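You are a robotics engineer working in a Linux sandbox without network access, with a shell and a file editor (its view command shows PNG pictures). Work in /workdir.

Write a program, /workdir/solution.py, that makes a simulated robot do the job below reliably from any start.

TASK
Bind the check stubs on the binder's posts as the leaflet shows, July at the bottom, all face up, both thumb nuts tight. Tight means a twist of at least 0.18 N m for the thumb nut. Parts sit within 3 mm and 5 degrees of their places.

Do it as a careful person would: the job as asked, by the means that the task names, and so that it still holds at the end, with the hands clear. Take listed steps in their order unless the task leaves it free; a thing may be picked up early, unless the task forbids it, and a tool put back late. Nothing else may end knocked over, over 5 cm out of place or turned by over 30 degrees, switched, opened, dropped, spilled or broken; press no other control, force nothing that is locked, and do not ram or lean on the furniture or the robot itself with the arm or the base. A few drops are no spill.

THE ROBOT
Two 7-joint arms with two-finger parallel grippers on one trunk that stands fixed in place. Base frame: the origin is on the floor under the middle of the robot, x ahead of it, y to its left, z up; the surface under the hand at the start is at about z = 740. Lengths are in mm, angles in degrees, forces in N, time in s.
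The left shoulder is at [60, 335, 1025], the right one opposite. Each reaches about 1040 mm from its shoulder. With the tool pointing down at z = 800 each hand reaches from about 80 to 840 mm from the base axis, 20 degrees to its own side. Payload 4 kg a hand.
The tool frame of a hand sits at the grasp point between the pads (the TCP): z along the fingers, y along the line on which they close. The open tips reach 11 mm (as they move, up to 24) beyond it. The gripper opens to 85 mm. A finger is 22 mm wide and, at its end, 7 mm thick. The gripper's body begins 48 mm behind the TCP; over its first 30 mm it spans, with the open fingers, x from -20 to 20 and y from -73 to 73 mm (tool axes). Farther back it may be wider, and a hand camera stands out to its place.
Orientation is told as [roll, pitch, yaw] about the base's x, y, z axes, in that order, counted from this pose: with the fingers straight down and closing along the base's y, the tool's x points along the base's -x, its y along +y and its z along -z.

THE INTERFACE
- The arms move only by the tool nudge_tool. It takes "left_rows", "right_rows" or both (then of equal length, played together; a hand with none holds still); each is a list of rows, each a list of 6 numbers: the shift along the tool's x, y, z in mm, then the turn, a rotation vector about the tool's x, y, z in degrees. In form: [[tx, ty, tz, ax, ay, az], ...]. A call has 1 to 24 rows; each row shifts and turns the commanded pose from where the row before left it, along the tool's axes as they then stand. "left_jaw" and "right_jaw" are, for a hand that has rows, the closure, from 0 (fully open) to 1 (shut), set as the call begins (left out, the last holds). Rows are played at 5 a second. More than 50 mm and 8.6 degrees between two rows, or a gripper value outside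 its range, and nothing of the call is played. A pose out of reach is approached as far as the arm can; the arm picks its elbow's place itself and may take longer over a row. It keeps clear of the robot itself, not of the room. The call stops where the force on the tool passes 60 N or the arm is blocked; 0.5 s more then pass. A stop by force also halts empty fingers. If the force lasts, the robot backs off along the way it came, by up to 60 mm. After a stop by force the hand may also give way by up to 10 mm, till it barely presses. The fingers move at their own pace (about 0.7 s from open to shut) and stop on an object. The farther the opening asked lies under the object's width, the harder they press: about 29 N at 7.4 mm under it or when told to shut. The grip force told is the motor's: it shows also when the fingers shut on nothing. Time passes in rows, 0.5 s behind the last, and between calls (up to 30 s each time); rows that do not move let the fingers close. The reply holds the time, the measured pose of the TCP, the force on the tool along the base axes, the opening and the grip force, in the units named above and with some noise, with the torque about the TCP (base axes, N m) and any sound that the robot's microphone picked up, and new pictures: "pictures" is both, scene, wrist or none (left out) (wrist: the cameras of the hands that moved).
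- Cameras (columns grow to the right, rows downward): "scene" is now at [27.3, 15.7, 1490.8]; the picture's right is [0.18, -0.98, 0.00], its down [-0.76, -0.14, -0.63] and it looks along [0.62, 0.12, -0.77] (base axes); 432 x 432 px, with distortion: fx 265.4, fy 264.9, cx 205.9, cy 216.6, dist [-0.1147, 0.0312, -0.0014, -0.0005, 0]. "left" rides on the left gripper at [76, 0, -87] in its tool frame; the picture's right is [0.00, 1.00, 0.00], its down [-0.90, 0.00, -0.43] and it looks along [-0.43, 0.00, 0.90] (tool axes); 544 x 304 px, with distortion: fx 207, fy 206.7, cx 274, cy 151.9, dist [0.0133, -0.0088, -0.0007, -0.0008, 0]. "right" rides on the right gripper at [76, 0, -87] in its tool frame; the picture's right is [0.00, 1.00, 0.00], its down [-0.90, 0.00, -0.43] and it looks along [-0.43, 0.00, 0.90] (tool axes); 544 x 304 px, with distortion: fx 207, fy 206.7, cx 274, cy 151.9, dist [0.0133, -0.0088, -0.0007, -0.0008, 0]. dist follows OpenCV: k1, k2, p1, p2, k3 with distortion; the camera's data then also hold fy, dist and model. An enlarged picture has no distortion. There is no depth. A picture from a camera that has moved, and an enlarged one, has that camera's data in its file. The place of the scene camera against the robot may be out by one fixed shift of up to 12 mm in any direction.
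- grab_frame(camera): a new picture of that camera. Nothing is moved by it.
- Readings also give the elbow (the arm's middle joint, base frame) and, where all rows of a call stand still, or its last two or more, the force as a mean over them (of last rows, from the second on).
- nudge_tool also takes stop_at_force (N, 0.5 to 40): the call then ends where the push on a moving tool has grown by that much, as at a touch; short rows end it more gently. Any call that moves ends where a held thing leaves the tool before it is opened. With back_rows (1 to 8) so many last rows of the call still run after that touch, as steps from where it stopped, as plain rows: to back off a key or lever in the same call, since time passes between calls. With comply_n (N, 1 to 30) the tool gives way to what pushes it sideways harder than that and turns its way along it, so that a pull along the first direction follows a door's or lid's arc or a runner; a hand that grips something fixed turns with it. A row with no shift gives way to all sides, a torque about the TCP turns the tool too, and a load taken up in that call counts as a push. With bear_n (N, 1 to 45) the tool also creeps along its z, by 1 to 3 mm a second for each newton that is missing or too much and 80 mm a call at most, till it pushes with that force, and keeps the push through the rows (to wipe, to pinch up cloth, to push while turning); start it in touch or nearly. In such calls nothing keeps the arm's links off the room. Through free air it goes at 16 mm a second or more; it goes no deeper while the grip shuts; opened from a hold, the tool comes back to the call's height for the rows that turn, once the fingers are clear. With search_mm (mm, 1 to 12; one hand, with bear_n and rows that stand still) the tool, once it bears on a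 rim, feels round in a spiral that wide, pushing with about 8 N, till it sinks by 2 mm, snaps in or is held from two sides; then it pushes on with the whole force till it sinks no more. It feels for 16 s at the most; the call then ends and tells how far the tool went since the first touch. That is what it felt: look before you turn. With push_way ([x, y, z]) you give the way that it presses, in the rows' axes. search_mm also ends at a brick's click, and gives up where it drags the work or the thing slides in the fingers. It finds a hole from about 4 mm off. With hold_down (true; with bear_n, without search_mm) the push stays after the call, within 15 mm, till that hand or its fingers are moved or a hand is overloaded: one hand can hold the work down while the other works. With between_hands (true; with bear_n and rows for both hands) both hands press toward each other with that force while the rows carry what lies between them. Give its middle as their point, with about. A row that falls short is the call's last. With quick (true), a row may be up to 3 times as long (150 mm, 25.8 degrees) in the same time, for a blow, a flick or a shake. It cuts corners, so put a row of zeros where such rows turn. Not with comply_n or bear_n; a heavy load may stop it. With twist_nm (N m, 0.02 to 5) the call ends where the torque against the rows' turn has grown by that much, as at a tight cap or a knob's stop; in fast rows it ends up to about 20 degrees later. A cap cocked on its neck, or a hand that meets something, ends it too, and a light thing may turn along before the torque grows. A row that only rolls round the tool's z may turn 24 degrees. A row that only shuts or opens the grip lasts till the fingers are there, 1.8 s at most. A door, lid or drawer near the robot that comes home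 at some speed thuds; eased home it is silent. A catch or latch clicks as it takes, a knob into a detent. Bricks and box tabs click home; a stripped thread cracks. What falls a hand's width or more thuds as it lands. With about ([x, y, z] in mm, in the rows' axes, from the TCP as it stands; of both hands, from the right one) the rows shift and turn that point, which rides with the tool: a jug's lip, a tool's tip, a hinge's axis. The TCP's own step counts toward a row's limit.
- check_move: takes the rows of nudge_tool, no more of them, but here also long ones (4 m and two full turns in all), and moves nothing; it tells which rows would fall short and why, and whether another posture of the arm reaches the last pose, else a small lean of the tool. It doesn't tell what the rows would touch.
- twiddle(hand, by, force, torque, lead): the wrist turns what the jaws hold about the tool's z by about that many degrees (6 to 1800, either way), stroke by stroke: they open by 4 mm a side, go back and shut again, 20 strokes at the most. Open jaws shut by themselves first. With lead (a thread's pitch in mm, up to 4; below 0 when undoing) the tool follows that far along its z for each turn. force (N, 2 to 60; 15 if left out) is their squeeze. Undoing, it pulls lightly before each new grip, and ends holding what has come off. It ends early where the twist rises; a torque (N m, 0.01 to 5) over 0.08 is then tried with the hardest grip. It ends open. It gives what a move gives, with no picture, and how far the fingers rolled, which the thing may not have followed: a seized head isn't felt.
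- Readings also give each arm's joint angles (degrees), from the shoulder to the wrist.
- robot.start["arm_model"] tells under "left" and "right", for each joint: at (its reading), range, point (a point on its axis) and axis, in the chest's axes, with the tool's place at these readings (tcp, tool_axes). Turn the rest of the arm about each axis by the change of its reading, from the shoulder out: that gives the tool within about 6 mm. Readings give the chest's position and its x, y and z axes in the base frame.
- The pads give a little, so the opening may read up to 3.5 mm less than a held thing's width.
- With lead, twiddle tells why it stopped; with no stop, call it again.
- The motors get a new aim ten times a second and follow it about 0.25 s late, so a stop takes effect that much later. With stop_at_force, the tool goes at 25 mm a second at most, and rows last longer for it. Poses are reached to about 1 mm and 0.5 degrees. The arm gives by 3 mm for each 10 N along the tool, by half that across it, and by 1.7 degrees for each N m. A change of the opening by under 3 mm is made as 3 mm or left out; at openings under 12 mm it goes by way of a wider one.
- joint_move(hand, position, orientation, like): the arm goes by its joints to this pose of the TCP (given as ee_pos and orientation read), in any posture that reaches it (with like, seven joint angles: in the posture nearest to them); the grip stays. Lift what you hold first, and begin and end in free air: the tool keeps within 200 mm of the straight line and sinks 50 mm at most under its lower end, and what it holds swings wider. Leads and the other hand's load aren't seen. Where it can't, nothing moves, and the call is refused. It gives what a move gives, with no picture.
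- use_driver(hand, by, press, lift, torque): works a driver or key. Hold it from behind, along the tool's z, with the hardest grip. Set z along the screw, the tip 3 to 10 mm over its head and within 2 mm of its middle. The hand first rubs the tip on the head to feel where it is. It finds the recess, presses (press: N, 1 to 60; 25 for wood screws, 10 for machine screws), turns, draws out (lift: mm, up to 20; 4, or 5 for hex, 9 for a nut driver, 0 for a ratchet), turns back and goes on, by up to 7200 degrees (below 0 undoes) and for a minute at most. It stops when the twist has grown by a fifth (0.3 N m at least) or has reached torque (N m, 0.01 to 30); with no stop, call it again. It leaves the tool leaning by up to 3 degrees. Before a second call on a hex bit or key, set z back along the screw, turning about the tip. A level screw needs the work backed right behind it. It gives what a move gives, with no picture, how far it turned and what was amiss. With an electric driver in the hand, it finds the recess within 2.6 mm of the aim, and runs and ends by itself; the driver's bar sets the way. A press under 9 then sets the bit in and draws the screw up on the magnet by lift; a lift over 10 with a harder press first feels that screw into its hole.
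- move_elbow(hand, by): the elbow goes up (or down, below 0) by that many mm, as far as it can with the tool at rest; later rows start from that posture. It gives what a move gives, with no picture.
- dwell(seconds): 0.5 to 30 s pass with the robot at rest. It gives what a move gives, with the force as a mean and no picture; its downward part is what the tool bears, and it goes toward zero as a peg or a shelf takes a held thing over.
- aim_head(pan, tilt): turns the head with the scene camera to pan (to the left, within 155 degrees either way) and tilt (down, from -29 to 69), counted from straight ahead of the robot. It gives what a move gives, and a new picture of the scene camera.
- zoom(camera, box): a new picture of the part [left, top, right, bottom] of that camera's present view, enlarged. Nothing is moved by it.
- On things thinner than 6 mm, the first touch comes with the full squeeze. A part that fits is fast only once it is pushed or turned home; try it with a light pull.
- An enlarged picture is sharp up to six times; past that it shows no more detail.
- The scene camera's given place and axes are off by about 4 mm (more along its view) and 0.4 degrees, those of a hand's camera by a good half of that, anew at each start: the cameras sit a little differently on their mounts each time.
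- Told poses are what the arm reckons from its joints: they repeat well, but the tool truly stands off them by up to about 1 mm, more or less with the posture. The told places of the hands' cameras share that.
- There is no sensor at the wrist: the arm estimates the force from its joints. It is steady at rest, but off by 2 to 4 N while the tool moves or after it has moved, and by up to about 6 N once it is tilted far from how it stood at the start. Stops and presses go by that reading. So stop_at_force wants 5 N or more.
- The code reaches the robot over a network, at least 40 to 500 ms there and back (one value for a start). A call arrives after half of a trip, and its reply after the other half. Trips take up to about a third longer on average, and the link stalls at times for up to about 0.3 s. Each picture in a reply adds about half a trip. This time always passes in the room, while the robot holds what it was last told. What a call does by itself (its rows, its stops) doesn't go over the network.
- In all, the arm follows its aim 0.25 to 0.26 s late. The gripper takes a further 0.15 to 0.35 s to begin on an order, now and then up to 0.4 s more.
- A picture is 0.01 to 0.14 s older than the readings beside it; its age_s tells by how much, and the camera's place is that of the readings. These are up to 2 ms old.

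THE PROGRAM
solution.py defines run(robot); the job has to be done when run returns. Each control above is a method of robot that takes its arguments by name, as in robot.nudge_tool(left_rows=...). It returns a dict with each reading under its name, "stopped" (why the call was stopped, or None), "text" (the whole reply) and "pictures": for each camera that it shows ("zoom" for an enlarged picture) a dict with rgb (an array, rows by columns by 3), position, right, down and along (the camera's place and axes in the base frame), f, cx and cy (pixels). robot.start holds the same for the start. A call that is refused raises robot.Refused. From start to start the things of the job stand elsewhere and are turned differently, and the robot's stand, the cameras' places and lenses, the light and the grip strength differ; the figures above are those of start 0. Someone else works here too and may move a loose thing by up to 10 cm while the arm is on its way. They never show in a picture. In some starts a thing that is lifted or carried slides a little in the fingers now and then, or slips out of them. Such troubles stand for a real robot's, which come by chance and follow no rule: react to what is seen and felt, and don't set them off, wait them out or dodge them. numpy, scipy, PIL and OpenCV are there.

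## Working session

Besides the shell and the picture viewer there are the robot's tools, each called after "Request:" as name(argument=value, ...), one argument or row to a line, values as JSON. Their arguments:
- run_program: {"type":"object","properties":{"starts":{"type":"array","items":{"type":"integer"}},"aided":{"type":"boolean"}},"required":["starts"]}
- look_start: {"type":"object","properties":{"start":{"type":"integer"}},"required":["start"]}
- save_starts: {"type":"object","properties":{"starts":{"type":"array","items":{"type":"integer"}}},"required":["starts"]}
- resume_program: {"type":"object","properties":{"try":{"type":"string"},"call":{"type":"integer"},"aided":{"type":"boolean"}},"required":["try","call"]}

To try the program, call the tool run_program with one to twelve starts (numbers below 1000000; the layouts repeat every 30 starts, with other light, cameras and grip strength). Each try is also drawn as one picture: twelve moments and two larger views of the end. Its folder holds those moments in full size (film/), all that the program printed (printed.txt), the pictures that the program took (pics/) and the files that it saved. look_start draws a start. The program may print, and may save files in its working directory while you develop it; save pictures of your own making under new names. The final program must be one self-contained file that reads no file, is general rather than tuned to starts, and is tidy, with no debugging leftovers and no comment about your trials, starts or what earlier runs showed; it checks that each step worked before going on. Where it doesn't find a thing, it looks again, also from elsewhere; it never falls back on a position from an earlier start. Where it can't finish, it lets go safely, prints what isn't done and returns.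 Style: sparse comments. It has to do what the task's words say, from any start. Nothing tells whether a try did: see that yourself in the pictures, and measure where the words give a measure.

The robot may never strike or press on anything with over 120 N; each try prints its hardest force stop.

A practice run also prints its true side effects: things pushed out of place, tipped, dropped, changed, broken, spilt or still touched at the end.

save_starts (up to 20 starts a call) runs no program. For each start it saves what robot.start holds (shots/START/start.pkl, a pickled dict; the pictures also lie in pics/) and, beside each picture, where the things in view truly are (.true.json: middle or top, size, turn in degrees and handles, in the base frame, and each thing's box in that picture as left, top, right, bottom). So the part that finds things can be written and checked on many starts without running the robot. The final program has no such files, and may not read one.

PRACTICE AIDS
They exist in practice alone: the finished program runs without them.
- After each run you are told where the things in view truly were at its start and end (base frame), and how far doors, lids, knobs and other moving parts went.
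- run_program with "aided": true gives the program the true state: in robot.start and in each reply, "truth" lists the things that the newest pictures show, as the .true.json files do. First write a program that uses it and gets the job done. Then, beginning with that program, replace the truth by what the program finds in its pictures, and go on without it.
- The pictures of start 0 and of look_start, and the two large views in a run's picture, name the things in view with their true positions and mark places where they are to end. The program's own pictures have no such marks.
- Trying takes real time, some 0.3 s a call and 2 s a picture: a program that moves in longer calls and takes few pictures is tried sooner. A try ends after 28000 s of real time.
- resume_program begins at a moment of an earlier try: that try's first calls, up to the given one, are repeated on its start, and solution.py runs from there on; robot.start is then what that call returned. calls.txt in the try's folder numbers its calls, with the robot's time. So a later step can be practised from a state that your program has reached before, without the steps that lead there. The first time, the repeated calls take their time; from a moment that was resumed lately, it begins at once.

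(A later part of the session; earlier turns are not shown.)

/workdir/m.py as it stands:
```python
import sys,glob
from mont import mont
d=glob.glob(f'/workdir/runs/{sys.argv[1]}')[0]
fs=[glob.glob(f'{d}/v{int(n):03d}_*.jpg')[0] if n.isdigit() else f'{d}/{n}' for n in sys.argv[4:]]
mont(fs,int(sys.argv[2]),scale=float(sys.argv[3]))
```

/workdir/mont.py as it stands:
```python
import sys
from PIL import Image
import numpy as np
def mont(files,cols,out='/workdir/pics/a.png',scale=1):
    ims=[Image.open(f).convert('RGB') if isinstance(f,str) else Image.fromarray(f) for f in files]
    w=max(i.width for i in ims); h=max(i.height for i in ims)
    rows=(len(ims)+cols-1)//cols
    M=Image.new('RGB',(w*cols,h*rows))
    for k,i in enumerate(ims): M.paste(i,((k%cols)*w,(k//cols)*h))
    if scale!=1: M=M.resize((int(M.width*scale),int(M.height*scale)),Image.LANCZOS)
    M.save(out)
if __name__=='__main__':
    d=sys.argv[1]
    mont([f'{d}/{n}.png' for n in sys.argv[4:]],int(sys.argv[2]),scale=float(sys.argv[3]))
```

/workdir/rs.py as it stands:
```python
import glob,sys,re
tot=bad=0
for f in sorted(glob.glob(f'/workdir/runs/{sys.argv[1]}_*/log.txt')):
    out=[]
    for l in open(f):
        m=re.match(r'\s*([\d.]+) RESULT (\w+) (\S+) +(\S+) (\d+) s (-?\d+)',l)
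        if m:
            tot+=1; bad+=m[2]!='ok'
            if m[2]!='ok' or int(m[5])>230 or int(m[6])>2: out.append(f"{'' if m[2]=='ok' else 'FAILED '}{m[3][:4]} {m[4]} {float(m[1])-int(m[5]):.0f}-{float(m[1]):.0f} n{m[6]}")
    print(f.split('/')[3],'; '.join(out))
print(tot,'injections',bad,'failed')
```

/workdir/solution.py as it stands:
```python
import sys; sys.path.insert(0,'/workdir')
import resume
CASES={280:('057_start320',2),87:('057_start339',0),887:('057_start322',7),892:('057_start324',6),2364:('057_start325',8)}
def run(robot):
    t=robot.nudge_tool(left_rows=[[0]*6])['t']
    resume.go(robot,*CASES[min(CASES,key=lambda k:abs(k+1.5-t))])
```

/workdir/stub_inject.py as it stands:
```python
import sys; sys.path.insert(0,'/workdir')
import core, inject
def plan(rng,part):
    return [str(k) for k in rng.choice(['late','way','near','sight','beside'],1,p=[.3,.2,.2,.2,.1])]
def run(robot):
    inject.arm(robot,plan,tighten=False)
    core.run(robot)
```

View /workdir/pics/a.png

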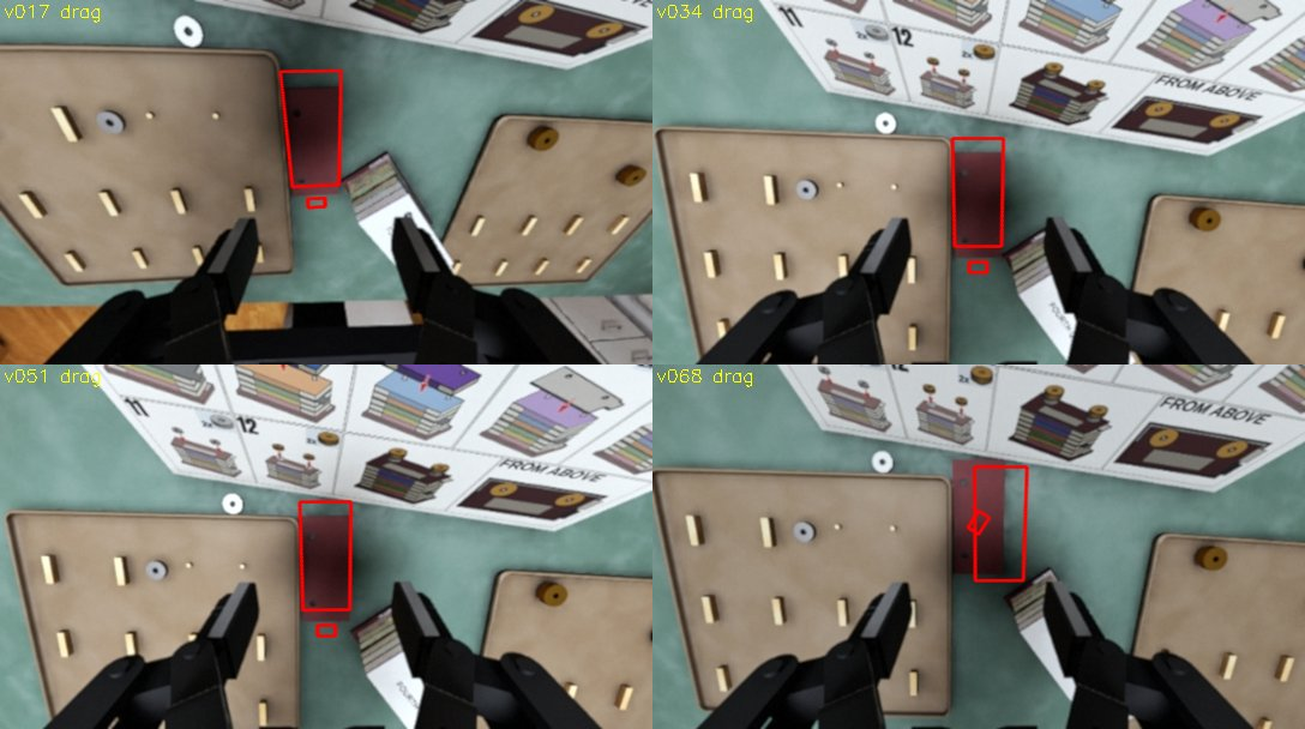

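```bash
cd /workdir && cp -r src src_v8 && cp stub_inject.py solution.py
```

```text
(no output)
```

Request:
run_program(
  starts=[351,353,356,358,360,363,364,366,370,372],
  aided=true,
)

```text
start 351: the program ran to its end; ended at 2774 s after 1596 calls; force stops 0; side effects: stub sep was dropped, not set down; stub jul was dropped, not set down; stub dec was dropped, not set down; stub oct was dropped, not set down; picture: runs/064_start351/film.png
truly, at the start (base frame, mm): binder back middle [618.0, 6.0, 790.0], turned -92.0 degrees; july stub bundle middle [585.0, -354.0, 757.0], turned -80.0 degrees; august stub bundle middle [468.0, 343.0, 757.0], turned -89.0 degrees; september stub bundle middle [473.0, -214.0, 757.0], turned -84.0 degrees; third quarter divider middle [563.0, 184.0, 753.0], turned -86.0 degrees; october stub bundle middle [560.0, 344.0, 757.0], turned -88.0 degrees; november stub bundle middle [494.0, -366.0, 757.0], turned -83.0 degrees; december stub bundle middle [471.0, 189.0, 757.0], turned -92.0 degrees; fourth quarter divider middle [566.0, -207.0, 753.0], turned -80.0 degrees; binder cover middle [652.0, 346.0, 754.0], turned -89.0 degrees; post washer middle [652.0, 127.0, 747.0], turned -60.0 degrees; post washer middle [664.0, 250.0, 747.0], turned -58.0 degrees; thumb nut middle [697.0, -190.0, 751.0], turned 70.0 degrees; thumb nut middle [680.0, -240.0, 751.0], turned 85.0 degrees; left stub tray middle [561.0, 264.0, 746.0], turned -89.0 degrees; right stub tray middle [575.0, -280.0, 746.0], turned -82.0 degrees
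truly, at the end (base frame, mm): binder back middle [618.0, 6.0, 790.0], turned -92.0 degrees; july stub bundle middle [617.0, 6.0, 753.0], turned -92.0 degrees; august stub bundle middle [618.0, 6.0, 764.0], turned -92.0 degrees; september stub bundle middle [618.0, 6.0, 775.0], turned -92.0 degrees; third quarter divider middle [617.0, -1.0, 782.0], turned -92.0 degrees; october stub bundle middle [618.0, 5.0, 788.0], turned -92.0 degrees; november stub bundle middle [617.0, 6.0, 799.0], turned -92.0 degrees; december stub bundle middle [618.0, 5.0, 810.0], turned -92.0 degrees; fourth quarter divider middle [618.0, 0.0, 817.0], turned -92.0 degrees; binder cover middle [617.0, 5.0, 820.0], turned -92.0 degrees; post washer middle [632.0, -35.0, 825.0], turned 42.0 degrees; thumb nut middle [635.0, 45.0, 840.0], turned 87.0 degrees; thumb nut middle [632.0, -35.0, 840.0], turned -41.0 degrees; left stub tray middle [563.0, 361.0, 746.0], turned -90.0 degrees; right stub tray middle [575.0, -281.0, 746.0], turned -82.0 degrees

start 353: the program ran to its end; ended at 2222 s after 1169 calls; force stops 0; side effects: stub nov was dropped, not set down; stub sep was dropped, not set down; stub jul was dropped, not set down; stub aug was dropped, not set down; picture: runs/064_start353/film.png
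truly, at the start (base frame, mm): binder back middle [528.0, -51.0, 790.0], turned -3.0 degrees; july stub bundle middle [520.0, -394.0, 757.0], turned -88.0 degrees; august stub bundle middle [415.0, 285.0, 757.0], turned -90.0 degrees; september stub bundle middle [428.0, -240.0, 757.0], turned -92.0 degrees; third quarter divider middle [508.0, 126.0, 753.0], turned -87.0 degrees; october stub bundle middle [507.0, 286.0, 757.0], turned -89.0 degrees; november stub bundle middle [428.0, -394.0, 757.0], turned -91.0 degrees; december stub bundle middle [415.0, 131.0, 757.0], turned -93.0 degrees; fourth quarter divider middle [520.0, -246.0, 753.0], turned -88.0 degrees; binder cover middle [599.0, 286.0, 754.0], turned -90.0 degrees; post washer middle [741.0, 254.0, 743.0], turned -26.0 degrees; post washer middle [635.0, 117.0, 747.0], turned -18.0 degrees; thumb nut middle [731.0, -295.0, 747.0], turned 161.0 degrees; thumb nut middle [603.0, -314.0, 751.0], turned -166.0 degrees; right stub tray middle [520.0, -320.0, 746.0], turned -90.0 degrees; left stub tray middle [507.0, 206.0, 746.0], turned -90.0 degrees
truly, at the end (base frame, mm): binder back middle [528.0, -51.0, 790.0], turned -3.0 degrees; july stub bundle middle [529.0, -52.0, 753.0], turned -4.0 degrees; august stub bundle middle [528.0, -50.0, 764.0], turned -3.0 degrees; september stub bundle middle [528.0, -51.0, 775.0], turned -4.0 degrees; third quarter divider middle [535.0, -52.0, 782.0], turned -3.0 degrees; october stub bundle middle [529.0, -51.0, 788.0], turned -3.0 degrees; november stub bundle middle [529.0, -51.0, 799.0], turned -3.0 degrees; december stub bundle middle [528.0, -51.0, 810.0], turned -3.0 degrees; fourth quarter divider middle [534.0, -52.0, 817.0], turned -3.0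 degrees; binder cover middle [528.0, -51.0, 820.0], turned -3.0 degrees; post washer middle [490.0, -33.0, 825.0], turned -61.0 degrees; post washer middle [569.0, -37.0, 825.0], turned 113.0 degrees; thumb nut middle [489.0, -33.0, 840.0], turned -168.0 degrees; thumb nut middle [569.0, -37.0, 840.0], turned 90.0 degrees; right stub tray middle [520.0, -320.0, 746.0], turned -90.0 degrees; left stub tray middle [507.0, 206.0, 746.0], turned -90.0 degrees

start 356: the program ran to its end; ended at 2267 s after 1118 calls; force stops 0; side effects: stub nov was dropped, not set down; stub aug was dropped, not set down; stub jul was dropped, not set down; stub oct was dropped, not set down; stub sep was dropped, not set down; stub dec was dropped, not set down; picture: runs/064_start356/film.png
truly, at the start (base frame, mm): binder back middle [504.0, 104.0, 790.0], turned -63.0 degrees; july stub bundle middle [495.0, -236.0, 757.0], turned -85.0 degrees; august stub bundle middle [428.0, 450.0, 757.0], turned -90.0 degrees; september stub bundle middle [394.0, -88.0, 757.0], turned -89.0 degrees; third quarter divider middle [520.0, 290.0, 753.0], turned -87.0 degrees; october stub bundle middle [520.0, 450.0, 757.0], turned -89.0 degrees; november stub bundle middle [404.0, -242.0, 757.0], turned -88.0 degrees; december stub bundle middle [428.0, 296.0, 757.0], turned -93.0 degrees; fourth quarter divider middle [487.0, -89.0, 753.0], turned -85.0 degrees; binder cover middle [612.0, 450.0, 754.0], turned -90.0 degrees; post washer middle [722.0, 409.0, 743.0], turned 10.0 degrees; post washer middle [745.0, 342.0, 743.0], turned -72.0 degrees; thumb nut middle [610.0, -130.0, 751.0], turned 66.0 degrees; thumb nut middle [589.0, -263.0, 751.0], turned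 -66.0 degrees; right stub tray middle [491.0, -162.0, 746.0], turned -87.0 degrees; left stub tray middle [520.0, 370.0, 746.0], turned -90.0 degrees
truly, at the end (base frame, mm): binder back middle [507.0, 105.0, 790.0], turned -60.0 degrees; july stub bundle middle [507.0, 105.0, 753.0], turned -60.0 degrees; august stub bundle middle [507.0, 105.0, 764.0], turned -60.0 degrees; september stub bundle middle [507.0, 105.0, 775.0], turned -61.0 degrees; third quarter divider middle [510.0, 99.0, 782.0], turned -60.0 degrees; october stub bundle middle [507.0, 104.0, 788.0], turned -60.0 degrees; november stub bundle middle [507.0, 104.0, 799.0], turned -60.0 degrees; december stub bundle middle [507.0, 104.0, 810.0], turned -60.0 degrees; binder cover middle [507.0, 104.0, 820.0], turned -60.0 degrees; post washer middle [540.0, 78.0, 825.0], turned -33.0 degrees; thumb nut middle [501.0, 148.0, 840.0], turned 95.0 degrees; thumb nut middle [541.0, 78.0, 840.0], turned -53.0 degrees; left stub tray middle [520.0, 370.0, 746.0], turned -90.0 degrees; right stub tray middle [490.0, -165.0, 746.0], turned -87.0 degrees

start 358: the program ran to its end; ended at 1952 s after 1175 calls; force stops 0; side effects: stub jul was dropped, not set down; stub sep was dropped, not set down; stub oct was dropped, not set down; stub aug was dropped, not set down; picture: runs/064_start358/film.png
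truly, at the start (base frame, mm): binder back middle [487.0, 10.0, 790.0], turned 76.0 degrees; july stub bundle middle [470.0, -365.0, 757.0], turned -85.0 degrees; august stub bundle middle [378.0, 350.0, 757.0], turned -90.0 degrees; september stub bundle middle [370.0, -216.0, 757.0], turned -89.0 degrees; third quarter divider middle [470.0, 190.0, 753.0], turned -87.0 degrees; october stub bundle middle [470.0, 350.0, 757.0], turned -89.0 degrees; november stub bundle middle [378.0, -370.0, 757.0], turned -88.0 degrees; december stub bundle middle [378.0, 196.0, 757.0], turned -93.0 degrees; fourth quarter divider middle [463.0, -217.0, 753.0], turned -85.0 degrees; binder cover middle [562.0, 350.0, 754.0], turned -90.0 degrees; post washer middle [606.0, 340.0, 747.0], turned -114.0 degrees; post washer middle [640.0, 247.0, 743.0], turned -92.0 degrees; thumb nut middle [549.0, -159.0, 751.0], turned 162.0 degrees; thumb nut middle [535.0, -304.0, 751.0], turned -130.0 degrees; right stub tray middle [466.0, -291.0, 746.0], turned -87.0 degrees; left stub tray middle [470.0, 270.0, 746.0], turned -90.0 degrees
truly, at the end (base frame, mm): binder back middle [488.0, 10.0, 790.0], turned 76.0 degrees; july stub bundle middle [488.0, 10.0, 753.0], turned 76.0 degrees; august stub bundle middle [487.0, 11.0, 764.0], turned 75.0 degrees; september stub bundle middle [488.0, 10.0, 775.0], turned 75.0 degrees; third quarter divider middle [490.0, 16.0, 782.0], turned 75.0 degrees; october stub bundle middle [488.0, 10.0, 788.0], turned 76.0 degrees; november stub bundle middle [488.0, 10.0, 799.0], turned 75.0 degrees; december stub bundle middle [488.0, 11.0, 810.0], turned 76.0 degrees; fourth quarter divider middle [490.0, 16.0, 817.0], turned 76.0 degrees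; binder cover middle [487.0, 11.0, 820.0], turned 75.0 degrees; post washer middle [483.0, 53.0, 825.0], turned -151.0 degrees; thumb nut middle [462.0, -25.0, 840.0], turned -179.0 degrees; thumb nut middle [482.0, 53.0, 840.0], turned -57.0 degrees; right stub tray middle [466.0, -291.0, 746.0], turned -87.0 degrees; left stub tray middle [470.0, 270.0, 746.0], turned -90.0 degrees

start 360: the program ran to its end; ended at 2017 s after 1142 calls; force stops 0; side effects: stub jul was dropped, not set down; stub sep was dropped, not set down; stub dec was dropped, not set down; stub aug was dropped, not set down; stub oct was dropped, not set down; picture: runs/064_start360/film.png
truly, at the start (base frame, mm): binder back middle [516.0, 87.0, 790.0], turned -113.0 degrees; july stub bundle middle [473.0, -256.0, 757.0], turned -84.0 degrees; august stub bundle middle [368.0, 445.0, 757.0], turned -91.0 degrees; september stub bundle middle [371.0, -108.0, 757.0], turned -88.0 degrees; third quarter divider middle [457.0, 283.0, 753.0], turned -88.0 degrees; october stub bundle middle [460.0, 443.0, 757.0], turned -90.0 degrees; november stub bundle middle [381.0, -262.0, 757.0], turned -87.0 degrees; december stub bundle middle [365.0, 291.0, 757.0], turned -94.0 degrees; fourth quarter divider middle [464.0, -108.0, 753.0], turned -84.0 degrees; binder cover middle [552.0, 441.0, 754.0], turned -91.0 degrees; post washer middle [555.0, 354.0, 747.0], turned 99.0 degrees; post washer middle [591.0, 381.0, 747.0], turned -2.0 degrees; thumb nut middle [556.0, -116.0, 751.0], turned 94.0 degrees; thumb nut middle [559.0, -238.0, 751.0], turned -163.0 degrees; right stub tray middle [468.0, -182.0, 746.0], turned -86.0 degrees; left stub tray middle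 [458.0, 363.0, 746.0], turned -91.0 degrees
truly, at the end (base frame, mm): binder back middle [517.0, 87.0, 790.0], turned -113.0 degrees; july stub bundle middle [517.0, 87.0, 753.0], turned -113.0 degrees; august stub bundle middle [517.0, 87.0, 764.0], turned -113.0 degrees; september stub bundle middle [516.0, 86.0, 775.0], turned -112.0 degrees; third quarter divider middle [514.0, 81.0, 782.0], turned -112.0 degrees; october stub bundle middle [517.0, 87.0, 788.0], turned -113.0 degrees; november stub bundle middle [517.0, 86.0, 799.0], turned -113.0 degrees; december stub bundle middle [517.0, 87.0, 810.0], turned -113.0 degrees; fourth quarter divider middle [515.0, 82.0, 817.0], turned -113.0 degrees; binder cover middle [517.0, 87.0, 820.0], turned -113.0 degrees; post washer middle [547.0, 117.0, 825.0], turned 82.0 degrees; post washer middle [516.0, 44.0, 825.0], turned -20.0 degrees; thumb nut middle [547.0, 118.0, 840.0], turned 109.0 degrees; thumb nut middle [516.0, 44.0, 840.0], turned -125.0 degrees; left stub tray middle [458.0, 363.0, 746.0], turned -91.0 degrees; right stub tray middle [468.0, -182.0, 746.0], turned -86.0 degrees

start 363: the program ran to its end; ended at 2124 s after 1152 calls; force stops 0; side effects: stub dec was dropped, not set down; stub sep was dropped, not set down; stub jul was dropped, not set down; stub oct was dropped, not set down; stub nov was dropped, not set down; stub aug was dropped, not set down; picture: runs/064_start363/film.png
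truly, at the start (base frame, mm): binder back middle [550.0, 42.0, 790.0], turned -162.0 degrees; july stub bundle middle [565.0, -318.0, 757.0], turned -94.0 degrees; august stub bundle middle [485.0, 392.0, 757.0], turned -89.0 degrees; september stub bundle middle [489.0, -155.0, 757.0], turned -98.0 degrees; third quarter divider middle [580.0, 234.0, 753.0], turned -86.0 degrees; october stub bundle middle [577.0, 394.0, 757.0], turned -88.0 degrees; november stub bundle middle [474.0, -308.0, 757.0], turned -97.0 degrees; december stub bundle middle [488.0, 239.0, 757.0], turned -92.0 degrees; fourth quarter divider middle [581.0, -170.0, 753.0], turned -94.0 degrees; binder cover middle [669.0, 395.0, 754.0], turned -89.0 degrees; post washer middle [713.0, 388.0, 747.0], turned -172.0 degrees; post washer middle [666.0, 182.0, 747.0], turned 2.0 degrees; thumb nut middle [679.0, -169.0, 751.0], turned -78.0 degrees; thumb nut middle [636.0, -372.0, 751.0], turned -121.0 degrees; left stub tray middle [579.0, 314.0, 746.0], turned -89.0 degrees; right stub tray middle [573.0, -244.0, 746.0], turned -96.0 degrees
truly, at the end (base frame, mm): binder back middle [549.0, 42.0, 790.0], turned -163.0 degrees; july stub bundle middle [549.0, 42.0, 753.0], turned -162.0 degrees; august stub bundle middle [548.0, 42.0, 764.0], turned -164.0 degrees; september stub bundle middle [548.0, 42.0, 775.0], turned -163.0 degrees; third quarter divider middle [543.0, 41.0, 782.0], turned -163.0 degrees; october stub bundle middle [548.0, 42.0, 788.0], turned -163.0 degrees; november stub bundle middle [548.0, 42.0, 799.0], turned -163.0 degrees; december stub bundle middle [548.0, 42.0, 810.0], turned -163.0 degrees; fourth quarter divider middle [542.0, 40.0, 817.0], turned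 -163.0 degrees; binder cover middle [549.0, 43.0, 820.0], turned -163.0 degrees; post washer middle [515.0, 15.0, 825.0], turned 156.0 degrees; thumb nut middle [515.0, 15.0, 840.0], turned 121.0 degrees; thumb nut middle [592.0, 38.0, 840.0], turned -83.0 degrees; left stub tray middle [579.0, 314.0, 746.0], turned -89.0 degrees; right stub tray middle [573.0, -245.0, 746.0], turned -96.0 degrees

start 364: the program ran to its end; ended at 2319 s after 1250 calls; force stops 0; side effects: stub jul was dropped, not set down; stub sep was dropped, not set down; stub nov was dropped, not set down; stub dec was dropped, not set down; stub oct was dropped, not set down; picture: runs/064_start364/film.png
truly, at the start (base frame, mm): binder back middle [624.0, -3.0, 790.0], turned -104.0 degrees; july stub bundle middle [570.0, -344.0, 757.0], turned -88.0 degrees; august stub bundle middle [478.0, 350.0, 757.0], turned -90.0 degrees; september stub bundle middle [478.0, -190.0, 757.0], turned -92.0 degrees; third quarter divider middle [570.0, 190.0, 753.0], turned -87.0 degrees; october stub bundle middle [570.0, 350.0, 757.0], turned -89.0 degrees; november stub bundle middle [478.0, -344.0, 757.0], turned -91.0 degrees; december stub bundle middle [478.0, 196.0, 757.0], turned -93.0 degrees; fourth quarter divider middle [570.0, -196.0, 753.0], turned -88.0 degrees; binder cover middle [662.0, 350.0, 754.0], turned -90.0 degrees; post washer middle [659.0, 125.0, 747.0], turned -164.0 degrees; post washer middle [733.0, 297.0, 743.0], turned 170.0 degrees; thumb nut middle [761.0, -307.0, 747.0], turned -86.0 degrees; thumb nut middle [681.0, -316.0, 751.0], turned -80.0 degrees; right stub tray middle [570.0, -270.0, 746.0], turned -90.0 degrees; left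 stub tray middle [570.0, 270.0, 746.0], turned -90.0 degrees
truly, at the end (base frame, mm): binder back middle [609.0, 10.0, 790.0], turned -115.0 degrees; july stub bundle middle [609.0, 11.0, 753.0], turned -115.0 degrees; august stub bundle middle [610.0, 9.0, 764.0], turned -115.0 degrees; september stub bundle middle [609.0, 10.0, 775.0], turned -115.0 degrees; third quarter divider middle [607.0, 4.0, 782.0], turned -115.0 degrees; october stub bundle middle [609.0, 11.0, 788.0], turned -115.0 degrees; november stub bundle middle [609.0, 11.0, 799.0], turned -116.0 degrees; december stub bundle middle [609.0, 11.0, 810.0], turned -116.0 degrees; fourth quarter divider middle [607.0, 5.0, 817.0], turned -116.0 degrees; binder cover middle [609.0, 11.0, 820.0], turned -115.0 degrees; post washer middle [607.0, -33.0, 825.0], turned 129.0 degrees; thumb nut middle [607.0, -33.0, 840.0], turned 175.0 degrees; thumb nut middle [640.0, 40.0, 840.0], turned -41.0 degrees; left stub tray middle [570.0, 270.0, 746.0], turned -90.0 degrees; right stub tray middle [570.0, -270.0, 746.0], turned -90.0 degrees

start 366: the program ran to its end; ended at 1772 s after 1121 calls; force stops 0; side effects: stub dec was dropped, not set down; stub nov was dropped, not set down; stub jul was dropped, not set down; stub sep was dropped, not set down; picture: runs/064_start366/film.png
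truly, at the start (base frame, mm): binder back middle [445.0, -84.0, 790.0], turned 32.0 degrees; july stub bundle middle [401.0, -448.0, 757.0], turned -84.0 degrees; august stub bundle middle [328.0, 250.0, 757.0], turned -90.0 degrees; september stub bundle middle [300.0, -300.0, 757.0], turned -88.0 degrees; third quarter divider middle [420.0, 90.0, 753.0], turned -87.0 degrees; october stub bundle middle [420.0, 250.0, 757.0], turned -89.0 degrees; november stub bundle middle [309.0, -453.0, 757.0], turned -87.0 degrees; december stub bundle middle [328.0, 96.0, 757.0], turned -93.0 degrees; fourth quarter divider middle [392.0, -300.0, 753.0], turned -84.0 degrees; binder cover middle [512.0, 250.0, 754.0], turned -90.0 degrees; post washer middle [590.0, 154.0, 743.0], turned -14.0 degrees; post washer middle [622.0, 229.0, 743.0], turned 52.0 degrees; thumb nut middle [596.0, -327.0, 747.0], turned -158.0 degrees; thumb nut middle [461.0, -439.0, 751.0], turned -131.0 degrees; right stub tray middle [396.0, -374.0, 746.0], turned -86.0 degrees; binder leaflet middle [738.0, -67.0, 873.0], turned -95.0 degrees
truly, at the end (base frame, mm): binder back middle [429.0, -83.0, 790.0], turned 45.0 degrees; july stub bundle middle [428.0, -83.0, 753.0], turned 45.0 degrees; august stub bundle middle [428.0, -83.0, 764.0], turned 45.0 degrees; september stub bundle middle [429.0, -83.0, 775.0], turned 45.0 degrees; third quarter divider middle [433.0, -79.0, 782.0], turned 45.0 degrees; october stub bundle middle [429.0, -84.0, 788.0], turned 45.0 degrees; november stub bundle middle [428.0, -83.0, 799.0], turned 45.0 degrees; december stub bundle middle [429.0, -84.0, 810.0], turned 45.0 degrees; fourth quarter divider middle [432.0, -80.0, 817.0], turned 44.0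 degrees; binder cover middle [428.0, -83.0, 820.0], turned 45.0 degrees; post washer middle [446.0, -44.0, 825.0], turned 21.0 degrees; post washer middle [389.0, -100.0, 825.0], turned 3.0 degrees; thumb nut middle [446.0, -43.0, 840.0], turned -128.0 degrees; thumb nut middle [389.0, -100.0, 840.0], turned -78.0 degrees; right stub tray middle [396.0, -374.0, 746.0], turned -86.0 degrees; left stub tray middle [420.0, 170.0, 746.0], turned -90.0 degrees

start 370: the program ran to its end; ended at 1856 s after 990 calls; force stops 0; side effects: stub dec was dropped, not set down; stub aug was dropped, not set down; stub jul was dropped, not set down; stub nov was dropped, not set down; stub sep was dropped, not set down; picture: runs/064_start370/film.png
truly, at the start (base frame, mm): binder back middle [520.0, -6.0, 790.0], turned -78.0 degrees; july stub bundle middle [507.0, -341.0, 757.0], turned -91.0 degrees; august stub bundle middle [422.0, 351.0, 757.0], turned -95.0 degrees; september stub bundle middle [424.0, -182.0, 757.0], turned -95.0 degrees; third quarter divider middle [501.0, 184.0, 753.0], turned -92.0 degrees; october stub bundle middle [514.0, 344.0, 757.0], turned -94.0 degrees; november stub bundle middle [416.0, -335.0, 757.0], turned -94.0 degrees; december stub bundle middle [410.0, 198.0, 757.0], turned -98.0 degrees; fourth quarter divider middle [516.0, -193.0, 753.0], turned -91.0 degrees; binder cover middle [605.0, 337.0, 754.0], turned -95.0 degrees; post washer middle [666.0, 226.0, 743.0], turned -137.0 degrees; post washer middle [701.0, 311.0, 743.0], turned 101.0 degrees; thumb nut middle [614.0, -138.0, 751.0], turned -35.0 degrees; thumb nut middle [581.0, -286.0, 751.0], turned 68.0 degrees; left stub tray middle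 [507.0, 264.0, 746.0], turned -95.0 degrees; right stub tray middle [512.0, -267.0, 746.0], turned -93.0 degrees
truly, at the end (base frame, mm): binder back middle [520.0, -6.0, 790.0], turned -78.0 degrees; july stub bundle middle [520.0, -6.0, 753.0], turned -78.0 degrees; august stub bundle middle [519.0, -5.0, 764.0], turned -78.0 degrees; september stub bundle middle [520.0, -5.0, 775.0], turned -77.0 degrees; third quarter divider middle [521.0, -11.0, 782.0], turned -77.0 degrees; october stub bundle middle [520.0, -6.0, 788.0], turned -78.0 degrees; november stub bundle middle [520.0, -5.0, 799.0], turned -78.0 degrees; december stub bundle middle [519.0, -5.0, 810.0], turned -78.0 degrees; fourth quarter divider middle [521.0, -12.0, 817.0], turned -78.0 degrees; binder cover middle [520.0, -6.0, 820.0], turned -78.0 degrees; post washer middle [544.0, -42.0, 825.0], turned 117.0 degrees; thumb nut middle [527.0, 37.0, 840.0], turned -14.0 degrees; thumb nut middle [544.0, -41.0, 840.0], turned 110.0 degrees; right stub tray middle [512.0, -267.0, 746.0], turned -93.0 degrees; left stub tray middle [507.0, 264.0, 746.0], turned -95.0 degrees

start 372: the program ran to its end; ended at 2696 s after 1433 calls; force stops 0; side effects: stub nov was dropped, not set down; stub dec was dropped, not set down; stub jul was dropped, not set down; stub oct was dropped, not set down; stub aug was dropped, not set down; stub sep was dropped, not set down; picture: runs/064_start372/film.png
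truly, at the start (base frame, mm): binder back middle [481.0, 83.0, 790.0], turned 173.0 degrees; july stub bundle middle [467.0, -263.0, 757.0], turned -91.0 degrees; august stub bundle middle [367.0, 393.0, 757.0], turned -88.0 degrees; september stub bundle middle [383.0, -105.0, 757.0], turned -95.0 degrees; third quarter divider middle [465.0, 236.0, 753.0], turned -85.0 degrees; october stub bundle middle [459.0, 396.0, 757.0], turned -87.0 degrees; november stub bundle middle [375.0, -259.0, 757.0], turned -94.0 degrees; december stub bundle middle [373.0, 239.0, 757.0], turned -91.0 degrees; fourth quarter divider middle [475.0, -116.0, 753.0], turned -91.0 degrees; binder cover middle [551.0, 400.0, 754.0], turned -88.0 degrees; post washer middle [562.0, 326.0, 747.0], turned 84.0 degrees; post washer middle [586.0, 229.0, 747.0], turned 6.0 degrees; thumb nut middle [600.0, -164.0, 751.0], turned -34.0 degrees; thumb nut middle [561.0, -257.0, 751.0], turned -18.0 degrees; left stub tray middle [462.0, 316.0, 746.0], turned -88.0 degrees; right stub tray middle [471.0, -189.0, 746.0], turned -93.0 degrees
truly, at the end (base frame, mm): binder back middle [482.0, 78.0, 790.0], turned 174.0 degrees; july stub bundle middle [481.0, 78.0, 753.0], turned 174.0 degrees; august stub bundle middle [482.0, 78.0, 764.0], turned 174.0 degrees; september stub bundle middle [482.0, 78.0, 775.0], turned 174.0 degrees; third quarter divider middle [476.0, 79.0, 782.0], turned 174.0 degrees; october stub bundle middle [481.0, 79.0, 788.0], turned 174.0 degrees; november stub bundle middle [482.0, 78.0, 799.0], turned 174.0 degrees; december stub bundle middle [482.0, 79.0, 810.0], turned 174.0 degrees; fourth quarter divider middle [476.0, 78.0, 817.0], turned 174.0 degrees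; binder cover middle [481.0, 78.0, 820.0], turned 174.0 degrees; post washer middle [520.0, 58.0, 825.0], turned 57.0 degrees; post washer middle [441.0, 67.0, 825.0], turned -161.0 degrees; thumb nut middle [520.0, 59.0, 840.0], turned -16.0 degrees; thumb nut middle [440.0, 66.0, 840.0], turned 7.0 degrees; left stub tray middle [463.0, 326.0, 746.0], turned -89.0 degrees; right stub tray middle [471.0, -189.0, 746.0], turned -93.0 degrees
```

```bash
cd /workdir; python3 rs.py 064; grep -E " drag | slid |INJECT" runs/064_start351/log.txt | cut -c1-170
```

```text
064_start351 thir sight 487-854 n2; cove way 1637-2151 n1; thum way 2478-2769 n2
064_start353 four sight 1126-1416 n3; cove sight 1441-1715 n3
064_start356 thir beside 517-795 n2; wash sight 1778-1967 n3
064_start358 Sept sight 302-562 n5
064_start360 Octo sight 655-876 n5
064_start363 Sept late 339-692 n6
064_start364 Dece sight 1110-1377 n2; wash sight 1805-2023 n3
064_start366 
064_start370 
064_start372 thir sight 496-1411 n19
120 injections 0 failed
  80.2 INJECT July stubs sight 
 193.5 INJECT August stubs late 
 297.8 INJECT September stubs late 
 486.5 INJECT third quarter divider sight 
 569.0 drag [562.6 42.1 750.4 -90.8 0.00] [-30.6 -25.7 0.00] 2.01 [562.7 45.5 774.9 145.1 0.00] 0.00 True v084
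 583.3 slid 0.74 [532.7 20.2 767.2 144.9 0.32] [0.70 1.60 4.00] - 
 599.3 drag [561.8 40.6 746.0 -90.0 8.20] [-0.04 100.0 0.00] 2.12 [561.9 -48.9 765.4 0.02 0.00] 10.0 True v090
 617.7 slid -1.51 [560.7 56.9 764.0 0.10 0.61] [0.90 -6.00 1.80] - 
 871.0 INJECT October stubs sight 
1026.5 INJECT November stubs late 
1135.0 INJECT December stubs near 
1387.6 INJECT fourth quarter divider beside 
1462.3 drag [681.7 -24.4 743.5 -92.7 3.60] [54.2 9.55 0.00] 2.32 [681.9 -21.0 767.8 -178.2 0.00] 0.00 True v192
1478.8 slid -3.43 [735.7 -11.3 764.4 -178.1 4.35] [-6.50 2.30 6.70] - 
1637.2 INJECT cover way 
2185.6 INJECT washer sight 
2298.8 INJECT washer beside 
2380.0 INJECT thumb nut late 
2477.9 INJECT thumb nut way 
```

```bash
cd /workdir && python3 m.py 064_start351 2 1.2 83 84 89 90; python3 sh.py 064_start351 480 860;echo; python3 sh.py 064_start351 1630 2160; echo; python3 sh.py 064_start372 490 1420
```

```text
down-1.8 shut54.1 INJECT third quarter divider sight T[561 36 750 -91 1]
494 f78- f79- S80 n83[563 42 750 -91 2] RUB84[-31 -26] short0.7 T[561 35 745 -90 9]
583 n89[562 41 746 -90 8] RUB90[-0 100] short-1.5 T[560 131 745 -90 9]
618 S94 n96[564 438 763 -89 0] down-0.7 shut54.1 set n98[473 284 763 -92 1] down-1.1 shut54.1 set n100[656 438 755 -91 0] down-1.1 shut56.1 set n103[561 138 746 -90 7] down3.3 shut53.7 set n105[560 193 751 -88 7] down-1.9 shut54.1 set n107[561 194 752 -87 8] down-1.5 shut54.1 low RESULT ok third  sight 367 s 2 troubles

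down-1.2 shut56.4 INJECT cover way T[612 213 752 -92 5]
1643 S216 n218[614 214 753 -92 6] down3.0 shut56.1 set n220[559 193 753 -88 9] down-0.9 shut56.1 set n222[560 194 753 -87 9] down-1.4 shut56.1 "binder is not to be seen" T[381 468 1052 -90 14]
2062 set S277 n279[463 342 755 -89 0] down-1.0 shut56.1 low RESULT ok cover way 514 s 1 troubles S291

shut54.0 INJECT third quarter divider sight T[450 136 761 -179 48]
503 f75- S76 f77- f78- f79- S80 n82[456 137 761 -178 49] RUB83[125 5] short-2.7 T[522 135 755 -178 31]
641 n89[532 136 758 -178 30] down8.2 T[522 135 755 -178 31]
666 S93 n95[528 137 758 -178 22] down2.9 shut53.6 "divider slipped out" T[521 135 755 -178 32]
721 n100[527 136 758 -178 22] RUB101[40 2] short-1.4 T[532 134 752 -178 25]
759 n107[538 134 754 -178 21] down5.2 shut55.6 "divider slipped out" T[531 132 754 -178 29]
796 n113[538 133 755 -179 28] down9.8 T[531 132 754 -178 29]
819 S117 n119[537 132 754 -179 32] RUB120[100 3] short3.0 T[535 132 753 -178 27]
878 f124- n126[540 132 752 -178 30] down13.7 T[535 132 753 -178 27]
914 n131[541 132 753 -178 30] down13.5 T[535 132 753 -178 27]
933 n136[540 132 753 -178 27] RUB137[40 1] short4.8 T[537 132 752 -179 25]
970 S141 f142- n144[544 133 758 -179 13] down-1.3 shut53.6 "divider slipped out" T[537 131 753 -179 27]
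1035 n149[546 133 759 -179 18] down-0.4 shut54.0 "divider slipped out" T[536 130 755 -179 30]
1062 n154[544 132 759 -179 21] RUB155[-1 25] short-3.6STOP T[536 132 751 -178 23]
1097 n160[543 132 753 -179 21] down7.7 T[536 132 751 -178 23]
1122 S164 n167[542 133 757 -179 4] down-1.7 shut54.0 "divider slipped out" T[536 132 751 -178 23]
1183 n172[542 132 752 -179 20] RUB173[40 1] short-2.6 T[570 131 745 -180 9]
1221 n178[576 130 745 -180 11] down10.0 T[570 131 745 -180 9]
1246 n183[576 130 746 -180 9] down8.3 T[570 131 745 -180 9]
1266 S187 n189[576 130 746 -180 10] RUB190[15 0] short-0.4 T[586 126 745 175 9]
1320 n195[591 124 745 176 8] down6.4 shut53.6 set n197[459 239 754 95 0] down-1.6 shut54.0 low RESULT ok third  sight 915 s 19 troubles
```

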